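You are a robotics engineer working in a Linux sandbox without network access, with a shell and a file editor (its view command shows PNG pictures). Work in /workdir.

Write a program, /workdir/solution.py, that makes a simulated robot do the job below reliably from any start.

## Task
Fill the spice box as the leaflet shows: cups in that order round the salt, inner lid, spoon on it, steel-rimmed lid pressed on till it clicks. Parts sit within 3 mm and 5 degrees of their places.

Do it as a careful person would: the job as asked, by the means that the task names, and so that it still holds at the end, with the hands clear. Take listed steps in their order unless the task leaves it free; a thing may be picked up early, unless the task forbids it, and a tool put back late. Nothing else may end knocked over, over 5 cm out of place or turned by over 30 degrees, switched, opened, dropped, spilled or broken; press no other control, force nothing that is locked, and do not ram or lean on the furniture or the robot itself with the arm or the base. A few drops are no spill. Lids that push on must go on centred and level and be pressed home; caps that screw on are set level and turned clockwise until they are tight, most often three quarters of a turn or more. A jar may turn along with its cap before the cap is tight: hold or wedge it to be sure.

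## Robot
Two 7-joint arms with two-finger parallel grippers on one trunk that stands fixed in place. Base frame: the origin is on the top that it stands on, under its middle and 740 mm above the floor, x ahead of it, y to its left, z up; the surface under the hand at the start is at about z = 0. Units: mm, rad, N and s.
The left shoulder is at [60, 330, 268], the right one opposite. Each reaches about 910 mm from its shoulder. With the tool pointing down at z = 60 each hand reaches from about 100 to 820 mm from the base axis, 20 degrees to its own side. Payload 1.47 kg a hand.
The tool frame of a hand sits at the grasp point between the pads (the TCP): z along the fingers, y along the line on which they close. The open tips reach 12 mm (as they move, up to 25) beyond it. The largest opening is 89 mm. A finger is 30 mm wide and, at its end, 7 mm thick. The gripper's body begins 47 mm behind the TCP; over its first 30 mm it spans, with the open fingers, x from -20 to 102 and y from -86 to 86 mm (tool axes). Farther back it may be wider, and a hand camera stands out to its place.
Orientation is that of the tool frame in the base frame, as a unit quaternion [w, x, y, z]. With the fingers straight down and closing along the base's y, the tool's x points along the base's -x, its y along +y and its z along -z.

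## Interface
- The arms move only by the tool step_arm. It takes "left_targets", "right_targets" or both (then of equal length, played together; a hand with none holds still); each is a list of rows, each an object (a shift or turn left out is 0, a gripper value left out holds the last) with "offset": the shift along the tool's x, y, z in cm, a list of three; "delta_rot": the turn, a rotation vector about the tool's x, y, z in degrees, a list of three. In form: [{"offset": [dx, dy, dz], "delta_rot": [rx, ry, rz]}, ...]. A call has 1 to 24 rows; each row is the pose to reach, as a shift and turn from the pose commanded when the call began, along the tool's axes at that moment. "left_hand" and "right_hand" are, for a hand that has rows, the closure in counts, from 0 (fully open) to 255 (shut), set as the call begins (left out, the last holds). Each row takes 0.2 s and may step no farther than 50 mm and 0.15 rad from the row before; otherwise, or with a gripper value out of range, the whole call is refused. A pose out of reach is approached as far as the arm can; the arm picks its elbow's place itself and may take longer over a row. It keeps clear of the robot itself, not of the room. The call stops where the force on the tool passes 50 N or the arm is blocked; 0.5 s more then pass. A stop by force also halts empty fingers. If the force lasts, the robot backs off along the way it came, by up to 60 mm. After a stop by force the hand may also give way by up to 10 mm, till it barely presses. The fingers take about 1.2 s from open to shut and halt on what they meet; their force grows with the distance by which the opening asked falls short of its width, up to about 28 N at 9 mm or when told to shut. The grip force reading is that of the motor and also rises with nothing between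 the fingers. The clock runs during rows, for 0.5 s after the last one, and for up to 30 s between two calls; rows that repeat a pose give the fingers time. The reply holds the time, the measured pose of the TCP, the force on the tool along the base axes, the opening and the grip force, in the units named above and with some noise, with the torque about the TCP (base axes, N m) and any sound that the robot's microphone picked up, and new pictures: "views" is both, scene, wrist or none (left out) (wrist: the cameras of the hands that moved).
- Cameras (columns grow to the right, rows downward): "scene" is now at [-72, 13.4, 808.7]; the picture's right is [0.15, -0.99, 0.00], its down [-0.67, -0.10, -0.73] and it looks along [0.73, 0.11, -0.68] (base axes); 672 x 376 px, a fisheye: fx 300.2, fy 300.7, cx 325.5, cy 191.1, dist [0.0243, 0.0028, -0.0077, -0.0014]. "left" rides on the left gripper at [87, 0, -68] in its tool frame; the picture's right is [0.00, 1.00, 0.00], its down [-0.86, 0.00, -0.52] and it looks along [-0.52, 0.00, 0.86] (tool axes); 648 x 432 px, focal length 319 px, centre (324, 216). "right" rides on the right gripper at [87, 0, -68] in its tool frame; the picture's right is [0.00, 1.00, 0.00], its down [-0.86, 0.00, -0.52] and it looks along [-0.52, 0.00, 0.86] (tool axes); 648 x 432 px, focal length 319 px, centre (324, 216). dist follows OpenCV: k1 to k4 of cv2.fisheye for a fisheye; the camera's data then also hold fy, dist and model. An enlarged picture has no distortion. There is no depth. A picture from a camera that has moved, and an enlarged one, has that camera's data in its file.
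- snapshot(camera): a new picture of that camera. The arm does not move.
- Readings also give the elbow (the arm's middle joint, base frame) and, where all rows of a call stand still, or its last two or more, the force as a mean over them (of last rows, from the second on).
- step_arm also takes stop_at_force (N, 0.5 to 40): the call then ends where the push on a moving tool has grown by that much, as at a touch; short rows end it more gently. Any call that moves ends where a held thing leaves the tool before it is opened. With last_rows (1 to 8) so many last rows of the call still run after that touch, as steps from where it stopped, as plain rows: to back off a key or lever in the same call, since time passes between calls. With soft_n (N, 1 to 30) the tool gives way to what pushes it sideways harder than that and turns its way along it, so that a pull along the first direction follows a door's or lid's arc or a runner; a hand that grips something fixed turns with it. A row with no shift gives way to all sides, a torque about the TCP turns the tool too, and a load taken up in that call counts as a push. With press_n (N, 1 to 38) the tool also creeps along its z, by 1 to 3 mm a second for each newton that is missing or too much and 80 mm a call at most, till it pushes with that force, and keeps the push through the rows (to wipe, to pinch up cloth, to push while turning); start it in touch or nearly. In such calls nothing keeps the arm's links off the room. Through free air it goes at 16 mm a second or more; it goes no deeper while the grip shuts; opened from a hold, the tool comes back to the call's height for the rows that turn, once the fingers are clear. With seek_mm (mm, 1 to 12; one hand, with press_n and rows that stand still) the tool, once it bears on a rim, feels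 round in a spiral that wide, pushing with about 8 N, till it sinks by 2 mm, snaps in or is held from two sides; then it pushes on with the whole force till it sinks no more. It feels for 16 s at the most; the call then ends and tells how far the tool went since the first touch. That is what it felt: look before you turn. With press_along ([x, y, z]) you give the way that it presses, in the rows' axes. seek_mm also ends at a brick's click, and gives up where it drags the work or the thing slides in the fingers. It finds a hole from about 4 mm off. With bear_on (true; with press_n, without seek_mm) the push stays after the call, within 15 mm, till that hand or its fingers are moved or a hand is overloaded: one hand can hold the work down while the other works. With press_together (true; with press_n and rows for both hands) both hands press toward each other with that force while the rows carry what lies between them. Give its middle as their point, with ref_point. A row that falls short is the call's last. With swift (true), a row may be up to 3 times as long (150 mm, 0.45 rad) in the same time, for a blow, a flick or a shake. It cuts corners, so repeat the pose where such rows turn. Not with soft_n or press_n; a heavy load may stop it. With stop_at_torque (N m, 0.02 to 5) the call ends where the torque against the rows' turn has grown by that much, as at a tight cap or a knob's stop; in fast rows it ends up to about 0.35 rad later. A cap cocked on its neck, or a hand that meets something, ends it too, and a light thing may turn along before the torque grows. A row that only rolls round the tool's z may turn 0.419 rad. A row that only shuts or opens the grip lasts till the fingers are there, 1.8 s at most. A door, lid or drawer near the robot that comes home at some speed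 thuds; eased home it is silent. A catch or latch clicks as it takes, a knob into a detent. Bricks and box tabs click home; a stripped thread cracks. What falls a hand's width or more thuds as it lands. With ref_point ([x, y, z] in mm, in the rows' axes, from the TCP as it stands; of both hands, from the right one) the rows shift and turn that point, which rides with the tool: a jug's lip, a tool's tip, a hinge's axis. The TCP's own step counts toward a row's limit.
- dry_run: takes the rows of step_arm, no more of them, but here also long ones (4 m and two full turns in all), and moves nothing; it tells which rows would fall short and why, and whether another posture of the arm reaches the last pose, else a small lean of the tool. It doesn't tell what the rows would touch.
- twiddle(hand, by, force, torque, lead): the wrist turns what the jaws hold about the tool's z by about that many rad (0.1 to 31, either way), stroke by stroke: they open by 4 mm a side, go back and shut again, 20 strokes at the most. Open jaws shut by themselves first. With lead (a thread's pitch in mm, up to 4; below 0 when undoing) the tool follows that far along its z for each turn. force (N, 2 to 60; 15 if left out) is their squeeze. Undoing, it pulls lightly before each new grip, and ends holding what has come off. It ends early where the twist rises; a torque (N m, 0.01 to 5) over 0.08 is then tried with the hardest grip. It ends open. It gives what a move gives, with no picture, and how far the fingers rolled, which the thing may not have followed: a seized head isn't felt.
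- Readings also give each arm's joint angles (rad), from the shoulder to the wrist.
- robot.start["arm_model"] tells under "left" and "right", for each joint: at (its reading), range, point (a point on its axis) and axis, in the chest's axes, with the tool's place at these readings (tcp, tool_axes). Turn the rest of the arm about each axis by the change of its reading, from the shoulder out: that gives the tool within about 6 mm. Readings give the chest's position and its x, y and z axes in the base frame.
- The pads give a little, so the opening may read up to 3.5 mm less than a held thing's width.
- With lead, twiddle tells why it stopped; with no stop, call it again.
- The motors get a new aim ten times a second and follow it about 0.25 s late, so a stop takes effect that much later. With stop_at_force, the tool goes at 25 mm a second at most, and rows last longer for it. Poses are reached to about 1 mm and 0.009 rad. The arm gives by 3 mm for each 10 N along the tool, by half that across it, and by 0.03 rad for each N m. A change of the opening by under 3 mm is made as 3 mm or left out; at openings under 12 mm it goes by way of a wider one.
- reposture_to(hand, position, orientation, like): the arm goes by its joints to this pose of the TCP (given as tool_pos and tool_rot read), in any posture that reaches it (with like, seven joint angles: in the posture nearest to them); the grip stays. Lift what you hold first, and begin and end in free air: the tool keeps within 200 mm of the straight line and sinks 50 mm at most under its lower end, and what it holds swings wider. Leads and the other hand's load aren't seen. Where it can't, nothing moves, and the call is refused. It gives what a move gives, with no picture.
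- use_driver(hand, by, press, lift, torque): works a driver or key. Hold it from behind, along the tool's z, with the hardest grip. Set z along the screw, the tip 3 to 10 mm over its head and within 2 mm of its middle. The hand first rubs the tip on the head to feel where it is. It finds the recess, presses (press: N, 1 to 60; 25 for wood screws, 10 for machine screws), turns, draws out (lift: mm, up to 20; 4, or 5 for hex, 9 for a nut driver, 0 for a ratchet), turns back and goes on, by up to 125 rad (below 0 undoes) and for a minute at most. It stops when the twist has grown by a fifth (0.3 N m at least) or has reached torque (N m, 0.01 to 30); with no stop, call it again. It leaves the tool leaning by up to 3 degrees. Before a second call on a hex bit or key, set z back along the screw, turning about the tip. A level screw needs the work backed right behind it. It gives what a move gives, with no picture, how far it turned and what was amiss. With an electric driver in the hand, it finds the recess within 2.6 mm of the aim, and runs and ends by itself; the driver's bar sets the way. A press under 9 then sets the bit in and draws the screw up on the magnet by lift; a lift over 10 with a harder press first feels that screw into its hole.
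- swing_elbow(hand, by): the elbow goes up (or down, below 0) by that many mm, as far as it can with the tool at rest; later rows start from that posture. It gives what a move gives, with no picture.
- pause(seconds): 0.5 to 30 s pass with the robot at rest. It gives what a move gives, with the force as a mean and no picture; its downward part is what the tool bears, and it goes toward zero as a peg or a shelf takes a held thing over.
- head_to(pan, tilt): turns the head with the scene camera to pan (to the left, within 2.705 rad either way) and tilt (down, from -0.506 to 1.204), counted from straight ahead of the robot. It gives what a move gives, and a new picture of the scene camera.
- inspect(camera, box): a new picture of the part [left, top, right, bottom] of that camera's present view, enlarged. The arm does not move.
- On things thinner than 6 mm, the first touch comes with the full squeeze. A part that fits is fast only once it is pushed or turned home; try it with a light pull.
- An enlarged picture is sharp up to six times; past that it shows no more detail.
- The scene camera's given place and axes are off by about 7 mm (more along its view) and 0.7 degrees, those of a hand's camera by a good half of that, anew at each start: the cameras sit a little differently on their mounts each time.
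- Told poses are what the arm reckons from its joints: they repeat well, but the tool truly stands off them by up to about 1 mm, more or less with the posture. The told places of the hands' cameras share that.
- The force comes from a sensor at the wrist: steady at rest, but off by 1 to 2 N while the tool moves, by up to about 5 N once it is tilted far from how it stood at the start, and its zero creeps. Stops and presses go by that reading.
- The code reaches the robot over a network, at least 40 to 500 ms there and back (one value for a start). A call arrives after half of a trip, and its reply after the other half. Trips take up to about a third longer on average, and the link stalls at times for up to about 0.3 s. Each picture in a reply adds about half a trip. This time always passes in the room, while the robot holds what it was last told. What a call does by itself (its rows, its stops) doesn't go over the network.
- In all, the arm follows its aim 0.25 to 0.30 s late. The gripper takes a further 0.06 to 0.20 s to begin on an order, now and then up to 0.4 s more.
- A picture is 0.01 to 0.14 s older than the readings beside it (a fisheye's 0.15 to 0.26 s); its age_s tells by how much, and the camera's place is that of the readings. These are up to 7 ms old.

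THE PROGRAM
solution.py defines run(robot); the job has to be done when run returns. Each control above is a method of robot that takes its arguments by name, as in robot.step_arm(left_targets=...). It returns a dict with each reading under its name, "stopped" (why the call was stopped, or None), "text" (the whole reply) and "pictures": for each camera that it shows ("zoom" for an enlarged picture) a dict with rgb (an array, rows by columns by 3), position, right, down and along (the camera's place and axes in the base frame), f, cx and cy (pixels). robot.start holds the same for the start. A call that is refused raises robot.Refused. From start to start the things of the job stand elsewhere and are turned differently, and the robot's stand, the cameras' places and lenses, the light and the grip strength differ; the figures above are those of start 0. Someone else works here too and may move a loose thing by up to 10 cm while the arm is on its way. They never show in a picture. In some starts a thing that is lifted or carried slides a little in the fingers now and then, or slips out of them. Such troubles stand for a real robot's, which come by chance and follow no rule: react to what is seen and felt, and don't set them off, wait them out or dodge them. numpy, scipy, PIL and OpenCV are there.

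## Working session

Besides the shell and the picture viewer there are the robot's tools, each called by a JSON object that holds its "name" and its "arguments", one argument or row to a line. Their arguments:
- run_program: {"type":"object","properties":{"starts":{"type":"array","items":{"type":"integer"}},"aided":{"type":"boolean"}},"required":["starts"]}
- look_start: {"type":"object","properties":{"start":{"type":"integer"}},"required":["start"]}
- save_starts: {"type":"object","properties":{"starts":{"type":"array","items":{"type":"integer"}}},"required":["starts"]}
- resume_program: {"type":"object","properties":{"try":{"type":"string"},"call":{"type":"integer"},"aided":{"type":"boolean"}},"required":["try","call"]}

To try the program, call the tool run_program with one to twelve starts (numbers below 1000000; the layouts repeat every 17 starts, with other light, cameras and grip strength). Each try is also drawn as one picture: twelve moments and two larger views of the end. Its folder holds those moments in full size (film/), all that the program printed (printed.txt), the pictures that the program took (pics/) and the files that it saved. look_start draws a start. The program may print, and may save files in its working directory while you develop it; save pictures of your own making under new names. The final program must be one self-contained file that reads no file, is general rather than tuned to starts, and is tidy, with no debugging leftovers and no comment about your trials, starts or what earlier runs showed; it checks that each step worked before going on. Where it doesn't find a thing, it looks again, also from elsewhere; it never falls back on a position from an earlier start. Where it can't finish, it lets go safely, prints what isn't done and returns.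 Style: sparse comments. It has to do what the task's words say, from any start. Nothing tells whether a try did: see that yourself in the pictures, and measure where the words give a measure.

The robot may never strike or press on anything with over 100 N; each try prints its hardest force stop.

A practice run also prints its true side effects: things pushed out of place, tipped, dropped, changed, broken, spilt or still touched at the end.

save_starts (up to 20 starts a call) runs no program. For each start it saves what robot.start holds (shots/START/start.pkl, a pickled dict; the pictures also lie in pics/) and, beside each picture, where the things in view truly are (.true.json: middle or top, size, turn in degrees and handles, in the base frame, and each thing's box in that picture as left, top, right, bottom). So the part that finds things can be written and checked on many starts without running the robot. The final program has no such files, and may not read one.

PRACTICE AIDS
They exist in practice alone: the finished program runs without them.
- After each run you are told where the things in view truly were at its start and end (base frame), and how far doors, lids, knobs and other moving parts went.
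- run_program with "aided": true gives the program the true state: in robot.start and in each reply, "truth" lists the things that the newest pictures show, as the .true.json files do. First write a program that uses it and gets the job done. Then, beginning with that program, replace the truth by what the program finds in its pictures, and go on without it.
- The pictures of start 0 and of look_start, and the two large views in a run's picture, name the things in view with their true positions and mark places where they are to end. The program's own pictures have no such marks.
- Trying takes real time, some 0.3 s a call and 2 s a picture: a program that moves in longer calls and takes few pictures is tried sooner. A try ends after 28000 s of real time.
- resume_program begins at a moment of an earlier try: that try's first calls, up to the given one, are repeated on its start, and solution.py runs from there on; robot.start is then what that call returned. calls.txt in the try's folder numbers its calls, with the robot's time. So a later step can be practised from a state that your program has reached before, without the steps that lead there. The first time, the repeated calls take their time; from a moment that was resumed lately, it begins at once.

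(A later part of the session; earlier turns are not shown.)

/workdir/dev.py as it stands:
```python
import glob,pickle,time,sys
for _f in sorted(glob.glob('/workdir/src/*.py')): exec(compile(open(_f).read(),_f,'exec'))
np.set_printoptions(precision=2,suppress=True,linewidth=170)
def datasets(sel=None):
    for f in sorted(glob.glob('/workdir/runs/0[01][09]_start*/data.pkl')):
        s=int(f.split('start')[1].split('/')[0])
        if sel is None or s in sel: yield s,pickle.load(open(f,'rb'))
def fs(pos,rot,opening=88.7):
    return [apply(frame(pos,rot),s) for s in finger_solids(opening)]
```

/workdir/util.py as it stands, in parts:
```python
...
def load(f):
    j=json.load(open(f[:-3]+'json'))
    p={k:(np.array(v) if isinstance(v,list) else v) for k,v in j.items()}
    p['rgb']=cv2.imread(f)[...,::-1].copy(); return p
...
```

```bash
cd /workdir && grep -h "^leaflet" runs/0{17,18,19,2}*/printed.txt | awk '{print $2}' | sort -n | uniq -c | tr '\n' ';'; echo; cat > t52.py <<'E'
from dev import *
import os
for s in sorted(map(int,os.listdir('shots'))):
    st=pickle.load(open(f'shots/{s}/start.pkl','rb'))
    print(s,s%17,*[f"{np.round(st[h+'_tool_pos']).astype(int)} {np.round(st[h+'_joint angles'],1)}" for h in ('left','right')],np.round(st['chest position']), np.round(st['left_tool_rot'],1), np.round(st['right_tool_rot'],1))
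E
python3 t52.py | sed 's/  */ /g'
```

```text
      1 0.44;      1 0.49;      1 0.63;      1 0.64;      1 0.67;      3 0.68;      4 0.69;      3 0.7;      1 0.71;      3 0.72;      3 0.73;      1 0.74;      7 0.75;      6 0.76;      7 0.77;      9 0.78;      5 0.79;      4 0.8;      4 0.81;      5 0.82;      4 0.83;      3 0.84;      2 0.85;      1 0.87;
0 0 [394 242 269] [ 0.9 -0.5 -0.5 2.3 -0.3 1.3 -2.6] [491 -80 363] [ 0.5 0.1 0.1 1.6 -0. 1.5 -2.6] [ 0. -0. 268.] [ 0. -0. 1. 0.] [0. 0. 1. 0.]
1 1 [382 86 325] [ 0.8 -0.3 -0.2 2. -0. 1.4 -2.5] [ 465 -353 285] [ 1.2 -0.6 -1. 2.1 -0.5 1.4 -2.8] [ -0. -0. 268.] [-0. -0. 1. 0.] [-0. 0. 1. 0.]
2 2 [395 242 293] [ 1.4 -0.8 -0.8 2.3 -0.5 1.5 -2.3] [382 -87 349] [ 0.8 -0.3 -0.1 2. -0. 1.4 -2.5] [ -0. -0. 268.] [ 0. -0. 1. 0.] [0. 0. 1. 0.]
3 3 [368 134 349] [ 1.1 -0.4 -0.4 2.1 -0.2 1.5 -2.4] [ 336 -200 357] [ 1.1 -0.7 -0.4 2.2 -0.3 1.6 -2.4] [ 0. -0. 268.] [0. 0. 1. 0.] [0. 0. 1. 0.]
4 4 [385 71 325] [ 0.7 -0.2 -0. 2. -0. 1.4 -2.5] [ 390 -250 300] [ 1.3 -0.7 -0.8 2.3 -0.5 1.5 -2.4] [ 0. 0. 268.] [ 0. -0. 1. 0.] [ 0. -0. 1. -0.]
5 5 [487 88 327] [ 0.3 0. 0.2 1.7 -0. 1.4 -2.6] [ 390 -249 338] [ 1.3 -0.7 -0.7 2.1 -0.4 1.6 -2.4] [ -0. 0. 268.] [ 0. -0. 1. 0.] [0. 0. 1. 0.]
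6 6 [388 252 319] [ 1.4 -0.8 -0.8 2.2 -0.6 1.6 -2.3] [ 446 -122 270] [ 0.7 -0.1 -0.2 2.1 -0. 1.2 -2.6] [ -0. -0. 268.] [ 0. -0. 1. 0.] [ 0. -0. 1. 0.]
7 7 [382 84 308] [ 0.8 -0.3 -0.2 2.1 -0. 1.3 -2.5] [ 404 -298 276] [ 1.1 -0.7 -0.8 2.3 -0.5 1.4 -2.6] [ 0. 0. 268.] [-0. -0. 1. -0.] [0. 0. 1. 0.]
8 8 [438 261 302] [ 1.2 -0.5 -0.8 2.1 -0.4 1.4 -2.6] [ 366 -139 337] [ 1.1 -0.4 -0.4 2.1 -0.2 1.4 -2.4] [ 0. -0. 268.] [0. 0. 1. 0.] [ 0. -0. 1. 0.]
9 9 [359 427 331] [-0.9 -0.6 0.4 2.3 0.2 1.5 2.6] [390 34 329] [ 0.8 0. 0.1 1.7 -0. 1.4 -2.3] [ 0. -0. 268.] [ 0. -0. 1. 0.] [-0. -0. 1. 0.]
10 10 [407 220 331] [ 0.6 -0.4 -0.3 2.1 -0.1 1.4 -2.7] [ 439 -148 280] [ 1.5 -0.3 -0.9 2.1 -0.3 1.3 -2.5] [ 0. -0. 268.] [0. 0. 1. 0.] [ 0. -0. 1. 0.]
11 11 [542 82 278] [ 0.1 0.2 0.5 1.6 -0.1 1.3 -2.6] [ 396 -239 330] [ 1.3 -0.7 -0.8 2.2 -0.4 1.5 -2.4] [ 0. -0. 268.] [0. 0. 1. 0.] [0. 0. 1. 0.]
12 12 [444 132 268] [ 0.8 -0.2 -0.3 2.1 -0. 1.2 -2.6] [ 436 -259 336] [ 1.6 -0.8 -0.9 2. -0.6 1.6 -2.4] [ 0. 0. 268.] [ 0. -0. 1. 0.] [0. 0. 1. 0.]
13 13 [382 260 322] [ 0.8 -0.6 -0.4 2.2 -0.2 1.4 -2.7] [ 665 -330 216] [-0.7 0.7 1. 1.4 -0.6 1.4 -2.8] [ 0. -0. 268.] [ 0. 0. 1. -0.] [0. 0. 1. 0.]
14 14 [383 82 331] [ 0.7 -0.2 -0.1 2. -0. 1.4 -2.5] [ 342 -312 345] [ 1.2 -0.9 -0.6 2.2 -0.5 1.7 -2.5] [ -0. 0. 268.] [ 0. -0. 1. 0.] [0. 0. 1. 0.]
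15 15 [355 297 364] [ 1.2 -0.9 -0.6 2.2 -0.5 1.7 -2.5] [388 -62 337] [ 0.7 -0.2 0. 1.9 0. 1.4 -2.5] [ -0. 0. 268.] [0. 0. 1. 0.] [0. 0. 1. 0.]
16 16 [373 120 321] [ 1.1 -0.4 -0.4 2.1 -0.1 1.4 -2.4] [ 355 -164 348] [ 1.1 -0.5 -0.4 2.1 -0.2 1.5 -2.4] [ 0. 0. 268.] [0. 0. 1. 0.] [ 0. -0. 1. -0.]
183 13 [373 274 364] [ 1.4 -0.9 -0.7 2.1 -0.5 1.7 -2.3] [ 550 -331 216] [-1.3 0.8 1.7 1.9 -0.8 1.4 -2.6] [ -0. -0. 268.] [ 0. -0. 1. 0.] [0. 0. 1. 0.]
200 13 [375 271 334] [ 1. -0.7 -0.5 2.2 -0.3 1.5 -2.6] [ 665 -330 215] [ 0.6 0.6 -0.8 1.4 0.5 1.3 2.9] [ -0. 0. 268.] [0. 0. 1. 0.] [-0. 0. 1. 0.]
201 14 [390 38 325] [ 0.6 -0.1 0.1 1.9 0. 1.4 -2.4] [ 335 -319 357] [ 1.1 -0.9 -0.6 2.2 -0.5 1.8 -2.5] [ -0. 0. 268.] [ 0. -0. 1. 0.] [-0. -0. 1. -0.]
202 15 [378 318 294] [ 1.3 -1. -0.8 2.3 -0.7 1.7 -2.4] [455 -88 274] [ 0.5 -0. 0.1 2. 0. 1.2 -2.6] [ 0. 0. 268.] [ 0. -0. 1. 0.] [0. 0. 1. 0.]
203 16 [371 124 318] [ 1.1 -0.4 -0.4 2.1 -0.2 1.4 -2.4] [ 369 -131 356] [ 1. -0.4 -0.4 2. -0.1 1.5 -2.4] [ 0. 0. 268.] [0. 0. 1. 0.] [0. 0. 1. 0.]
204 0 [335 203 357] [ 1.2 -0.7 -0.5 2.2 -0.3 1.6 -2.3] [385 -76 304] [ 0.7 -0.2 -0.1 2.1 -0. 1.3 -2.5] [ -0. -0. 268.] [0. 0. 1. 0.] [0. 0. 1. 0.]
205 1 [378 104 314] [ 0.9 -0.3 -0.2 2.1 -0.1 1.3 -2.5] [ 375 -271 347] [ 1.3 -0.8 -0.7 2.2 -0.5 1.6 -2.4] [ 0. -0. 268.] [ 0. -0. 1. 0.] [0. 0. 1. 0.]
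206 2 [379 266 304] [ 1.3 -0.8 -0.8 2.3 -0.5 1.5 -2.4] [388 -56 301] [ 0.6 -0.2 0.1 2. 0. 1.3 -2.5] [ -0. 0. 268.] [ 0. -0. 1. -0.] [ 0. -0. 1. 0.]
207 3 [418 198 266] [ 0.7 -0.3 -0.3 2.3 -0.1 1.2 -2.7] [ 412 -212 316] [ 1.4 -0.6 -0.8 2.1 -0.4 1.5 -2.4] [ -0. -0. 268.] [ 0. -0. 1. 0.] [0. 0. 1. 0.]
208 4 [381 92 345] [ 0.8 -0.3 -0.2 2. -0.1 1.4 -2.5] [ 396 -239 335] [ 1.3 -0.7 -0.7 2.1 -0.4 1.6 -2.4] [ 0. -0. 268.] [0. 0. 1. 0.] [ 0. -0. 1. 0.]
209 5 [476 136 284] [ 0.4 -0.1 0.1 2. 0. 1.3 -2.7] [ 380 -264 289] [ 1.3 -0.8 -0.8 2.3 -0.5 1.5 -2.4] [ -0. -0. 268.] [-0. 0. 1. 0.] [ 0. -0. 1. 0.]
210 6 [412 211 287] [ 0.7 -0.4 -0.3 2.2 -0.1 1.3 -2.7] [ 366 -138 352] [ 1. -0.4 -0.4 2.1 -0.2 1.5 -2.4] [ 0. 0. 268.] [ 0. 0. 1. -0.] [0. 0. 1. 0.]
211 7 [386 66 353] [ 0.8 -0.2 -0.1 1.9 -0. 1.4 -2.4] [ 280 -665 298] [-1.6 -0.3 0.5 2.1 0.2 1.3 2. ] [ 0. 0. 268.] [0. 0. 1. 0.] [0. 0. 1. 0.]
212 8 [434 161 267] [ 0.7 -0.2 -0.2 2.2 -0.1 1.2 -2.7] [ 433 -165 267] [ 1.4 -0.4 -0.9 2.2 -0.3 1.3 -2.4] [ -0. -0. 268.] [ 0. -0. 1. 0.] [0. 0. 1. 0.]
213 9 [393 506 279] [-0.9 -0.4 0.4 2.2 0.1 1.3 2.5] [458 64 271] [ 0.7 0.3 0.1 1.6 -0. 1.3 -2.3] [ -0. 0. 268.] [0. 0. 1. 0.] [-0. 0. 1. 0.]
214 10 [337 200 360] [ 0.9 -0.6 -0.3 2.2 -0.2 1.6 -2.5] [ 364 -144 338] [ 1. -0.5 -0.4 2.1 -0.2 1.4 -2.4] [ 0. 0. 268.] [0. 0. 1. 0.] [ 0. -0. 1. 0.]
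215 11 [376 108 323] [ 0.8 -0.3 -0.1 2.1 -0. 1.4 -2.5] [ 435 -254 349] [ 1.6 -0.8 -0.9 2. -0.6 1.7 -2.4] [ 0. 0. 268.] [-0. -0. 1. -0.] [0. 0. 1. 0.]
216 12 [381 89 316] [ 0.8 -0.3 -0.2 2.1 -0. 1.3 -2.5] [ 431 -265 298] [ 1.6 -0.8 -1. 2.1 -0.7 1.6 -2.4] [ -0. -0. 268.] [0. 0. 1. 0.] [0. 0. 1. 0.]
217 13 [338 198 346] [ 1.1 -0.7 -0.4 2.2 -0.3 1.5 -2.4] [ 550 -330 216] [ 1.8 -0.7 -1.5 1.9 -0.7 1.3 -2.6] [ 0. 0. 268.] [ 0. 0. 1. -0.] [0. 0. 1. 0.]
218 14 [386 70 335] [ 0.7 -0.2 -0. 2. -0. 1.4 -2.5] [ 329 -213 353] [ 1.1 -0.7 -0.4 2.2 -0.3 1.6 -2.4] [ -0. 0. 268.] [0. 0. 1. 0.] [0. 0. 1. 0.]
219 15 [378 267 352] [ 1.2 -0.7 -0.6 2.1 -0.4 1.6 -2.5] [453 -95 271] [ 0.5 -0.1 0.1 2. 0. 1.2 -2.6] [ -0. -0. 268.] [-0. 0. 1. 0.] [-0. -0. 1. 0.]
220 16 [371 122 352] [ 1. -0.4 -0.4 2. -0.1 1.5 -2.4] [ 370 -129 354] [ 1. -0.4 -0.4 2. -0.1 1.5 -2.4] [ -0. 0. 268.] [-0. 0. 1. 0.] [0. 0. 1. 0.]
221 0 [404 225 288] [ 1.3 -0.6 -0.8 2.2 -0.4 1.4 -2.4] [384 -78 305] [ 0.7 -0.2 -0.1 2.1 -0. 1.3 -2.5] [ 0. -0. 268.] [ 0. -0. 1. 0.] [ 0. 0. 1. -0.]
222 1 [458 64 233] [ 0.5 0. 0.1 2. -0. 1.1 -2.6] [ 413 -209 268] [ 1.4 -0.6 -0.9 2.3 -0.4 1.3 -2.4] [ -0. -0. 268.] [0. 0. 1. 0.] [0. 0. 1. 0.]
223 2 [328 216 365] [ 1. -0.7 -0.4 2.2 -0.3 1.6 -2.4] [454 -89 260] [ 0.4 -0. 0.1 2. 0. 1.2 -2.6] [ -0. 0. 268.] [ 0. -0. 1. 0.] [0. 0. 1. 0.]
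224 3 [369 132 364] [ 1.1 -0.4 -0.4 2. -0.1 1.5 -2.4] [ 420 -194 283] [ 1.4 -0.5 -0.9 2.2 -0.4 1.3 -2.4] [ 0. -0. 268.] [0. 0. 1. 0.] [ 0. -0. 1. 0.]
225 4 [385 70 294] [ 0.7 -0.2 -0. 2.1 -0. 1.3 -2.5] [ 406 -222 256] [ 1.4 -0.6 -0.9 2.3 -0.5 1.3 -2.4] [ -0. 0. 268.] [0. 0. 1. 0.] [ 0. -0. 1. 0.]
226 5 [514 53 357] [ 0.2 0.2 0.5 1.4 -0.1 1.5 -2.5] [ 402 -227 335] [ 1.4 -0.6 -0.8 2.1 -0.4 1.5 -2.4] [ -0. 0. 268.] [ 0. -0. 1. 0.] [ 0. -0. 1. -0.]
227 6 [424 185 299] [ 1.2 -0.4 -0.7 2.1 -0.3 1.3 -2.5] [ 373 -118 339] [ 1.1 -0.4 -0.4 2.1 -0.1 1.4 -2.4] [ 0. -0. 268.] [0. 0. 1. 0.] [ 0. -0. 1. 0.]
228 7 [379 98 358] [ 0.9 -0.3 -0.2 2. -0.1 1.5 -2.5] [ 280 -665 298] [-1.3 -0.3 0.2 2.1 0.1 1.3 2.1] [ 0. -0. 268.] [0. 0. 1. 0.] [0. 0. 1. 0.]
229 8 [429 175 310] [ 0.7 -0.3 -0.3 2.1 -0.1 1.3 -2.7] [ 376 -110 331] [ 0.9 -0.3 -0.2 2.1 -0.1 1.4 -2.5] [ -0. 0. 268.] [ 0. -0. 1. 0.] [ 0. -0. 1. 0.]
230 9 [423 481 262] [-1.3 -0.4 0.8 2.2 0.3 1.2 2.5] [387 58 305] [ 0.8 0.1 0.1 1.7 -0. 1.3 -2.3] [ -0. -0. 268.] [0. 0. 1. 0.] [ 0. -0. 1. 0.]
231 10 [397 237 316] [ 0.6 -0.5 -0.3 2.2 -0.1 1.4 -2.7] [ 424 -186 268] [ 1.4 -0.5 -0.9 2.2 -0.4 1.3 -2.4] [ 0. -0. 268.] [0. 0. 1. 0.] [ 0. -0. 1. -0.]
232 11 [378 101 319] [ 0.9 -0.3 -0.2 2.1 -0.1 1.4 -2.5] [ 379 -266 348] [ 1.3 -0.8 -0.7 2.1 -0.5 1.6 -2.4] [ 0. -0. 268.] [0. 0. 1. 0.] [0. 0. 1. 0.]
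233 12 [433 162 290] [ 0.7 -0.2 -0.2 2.1 -0.1 1.3 -2.7] [ 384 -258 292] [ 1.3 -0.8 -0.8 2.3 -0.5 1.5 -2.4] [ -0. 0. 268.] [ 0. -0. 1. 0.] [0. 0. 1. 0.]
234 13 [372 277 315] [ 1. -0.7 -0.6 2.3 -0.4 1.5 -2.6] [ 665 -330 216] [-0.7 0.7 1. 1.4 -0.6 1.4 -2.8] [ -0. 0. 268.] [0. 0. 1. 0.] [0. 0. 1. 0.]
235 14 [522 38 258] [ 0.1 0.3 0.6 1.6 -0.2 1.3 -2.5] [ 374 -273 298] [ 1.2 -0.8 -0.7 2.3 -0.5 1.5 -2.4] [ 0. -0. 268.] [0. 0. 1. 0.] [0. 0. 1. 0.]
236 15 [412 340 313] [ 1.1 -0.8 -0.8 2.2 -0.5 1.5 -2.6] [385 -73 313] [ 0.7 -0.2 -0. 2. -0. 1.3 -2.5] [ -0. 0. 268.] [0. 0. 1. 0.] [0. 0. 1. 0.]
237 16 [430 171 262] [ 1.4 -0.4 -0.9 2.2 -0.3 1.2 -2.4] [ 433 -165 276] [ 1.4 -0.4 -0.9 2.1 -0.3 1.3 -2.4] [ -0. 0. 268.] [0. 0. 1. 0.] [0. 0. 1. 0.]
238 0 [368 282 351] [ 1.4 -0.9 -0.7 2.2 -0.6 1.7 -2.3] [ 378 -101 356] [ 0.8 -0.3 -0.2 2. -0. 1.5 -2.5] [ -0. -0. 268.] [ 0. -0. 1. 0.] [0. 0. 1. 0.]
239 1 [442 136 276] [ 0.7 -0.2 -0.2 2.1 -0. 1.2 -2.6] [ 427 -321 286] [-1. -0.6 0.8 2.2 0.4 1.4 2.8] [ -0. -0. 268.] [0. 0. 1. 0.] [ 0. -0. 1. 0.]
240 2 [389 250 285] [ 1.2 -0.7 -0.7 2.3 -0.5 1.4 -2.5] [388 -54 363] [ 0.6 -0.2 0.1 1.8 0. 1.5 -2.5] [ -0. 0. 268.] [0. 0. 1. 0.] [0. 0. 1. 0.]
241 3 [365 143 320] [ 1.1 -0.5 -0.4 2.2 -0.2 1.4 -2.4] [ 425 -256 349] [ 1.6 -0.8 -0.9 2. -0.6 1.7 -2.4] [ -0. 0. 268.] [ 0. 0. 1. -0.] [0. 0. 1. 0.]
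242 4 [441 139 276] [ 0.7 -0.2 -0.2 2.1 -0. 1.2 -2.6] [ 352 -172 336] [ 1.1 -0.6 -0.4 2.2 -0.2 1.5 -2.4] [ 0. -0. 268.] [0. 0. 1. 0.] [-0. 0. 1. -0.]
243 5 [379 98 360] [ 0.8 -0.3 -0.2 2. -0.1 1.5 -2.5] [ 337 -200 348] [ 1.1 -0.7 -0.4 2.2 -0.3 1.5 -2.4] [ 0. -0. 268.] [0. 0. 1. 0.] [ 0. -0. 1. 0.]
244 6 [452 279 301] [ 1.2 -0.5 -0.9 2.1 -0.4 1.4 -2.7] [ 433 -165 264] [ 1.4 -0.4 -0.9 2.2 -0.3 1.2 -2.4] [ -0. 0. 268.] [ 0. -0. 1. 0.] [ 0. -0. 1. 0.]
245 7 [462 32 276] [ 0.4 0.1 0.2 1.8 -0. 1.3 -2.5] [ 393 -244 300] [ 1.3 -0.7 -0.8 2.2 -0.5 1.5 -2.4] [ -0. 0. 268.] [ 0. -0. 1. -0.] [0. 0. 1. 0.]
246 8 [418 197 318] [ 0.7 -0.3 -0.3 2.1 -0.1 1.4 -2.7] [ 420 -194 274] [ 1.4 -0.5 -0.9 2.2 -0.4 1.3 -2.4] [ 0. 0. 268.] [0. 0. 1. 0.] [ 0. -0. 1. -0.]
247 9 [380 516 359] [-0.8 -0.4 0.2 2. 0.1 1.5 2.5] [459 56 262] [ 0.7 0.3 0.1 1.6 -0. 1.3 -2.4] [ 0. -0. 268.] [0. 0. 1. 0.] [-0. 0. 1. 0.]
248 10 [364 145 361] [ 1.1 -0.4 -0.4 2.1 -0.2 1.5 -2.4] [ 365 -142 342] [ 1. -0.4 -0.4 2.1 -0.2 1.5 -2.4] [ 0. -0. 268.] [0. 0. 1. 0.] [0. 0. 1. 0.]
249 11 [386 66 289] [ 0.8 -0.2 -0.1 2.1 -0. 1.3 -2.4] [ 361 -290 316] [ 1.2 -0.9 -0.7 2.3 -0.5 1.6 -2.4] [ 0. -0. 268.] [0. 0. 1. 0.] [ 0. 0. 1. -0.]
250 12 [378 100 319] [ 0.9 -0.3 -0.2 2.1 -0.1 1.4 -2.5] [ 414 -204 291] [ 1.4 -0.6 -0.8 2.2 -0.4 1.4 -2.4] [ 0. -0. 268.] [0. 0. 1. 0.] [ 0. -0. 1. 0.]
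251 13 [435 311 264] [ 1. -0.5 -0.8 2.3 -0.4 1.3 -2.7] [ 550 -330 263] [ 1.8 -0.7 -1.5 1.8 -0.7 1.4 -2.6] [ 0. 0. 268.] [0. 0. 1. 0.] [0. 0. 1. 0.]
252 14 [389 52 292] [ 0.7 -0.2 0. 2. 0. 1.3 -2.4] [ 330 -210 359] [ 1.1 -0.7 -0.4 2.2 -0.3 1.6 -2.4] [ -0. -0. 268.] [ 0. -0. 1. 0.] [0. 0. 1. 0.]
253 15 [383 260 340] [ 1.2 -0.7 -0.7 2.2 -0.4 1.6 -2.5] [389 -42 295] [ 0.7 -0.1 0.1 2. 0. 1.3 -2.4] [ -0. -0. 268.] [ 0. -0. 1. 0.] [0. 0. 1. 0.]
254 16 [377 106 296] [ 0.8 -0.3 -0.1 2.2 -0. 1.3 -2.5] [ 404 -226 266] [ 1.3 -0.7 -0.8 2.3 -0.5 1.3 -2.4] [ 0. 0. 268.] [0. 0. 1. 0.] [ 0. -0. 1. -0.]
255 0 [388 254 291] [ 1.2 -0.7 -0.7 2.3 -0.5 1.4 -2.5] [387 -64 296] [ 0.6 -0.2 0. 2.1 0. 1.3 -2.5] [ -0. 0. 268.] [-0. -0. 1. 0.] [0. 0. 1. 0.]
256 1 [378 102 342] [ 0.7 -0.3 -0. 2. -0. 1.4 -2.5] [ 422 -326 287] [-1. -0.6 0.8 2.2 0.4 1.4 2.7] [ -0. 0. 268.] [0. 0. 1. 0.] [-0. -0. 1. 0.]
257 2 [343 189 354] [ 1.1 -0.6 -0.4 2.2 -0.2 1.5 -2.4] [482 -84 358] [ 0.4 0. 0.2 1.6 -0. 1.5 -2.6] [ 0. 0. 268.] [0. 0. 1. 0.] [0. 0. 1. 0.]
258 3 [444 128 258] [ 0.9 -0.1 -0.4 2.1 -0.1 1.2 -2.6] [ 402 -230 309] [ 1.3 -0.7 -0.8 2.2 -0.5 1.5 -2.4] [ 0. 0. 268.] [-0. -0. 1. 0.] [ 0. 0. 1. -0.]
259 4 [442 136 288] [ 0.7 -0.2 -0.2 2. -0. 1.3 -2.6] [ 426 -247 338] [ 1.6 -0.8 -0.9 2. -0.6 1.6 -2.4] [ -0. -0. 268.] [ 0. -0. 1. 0.] [ 0. 0. 1. -0.]
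```

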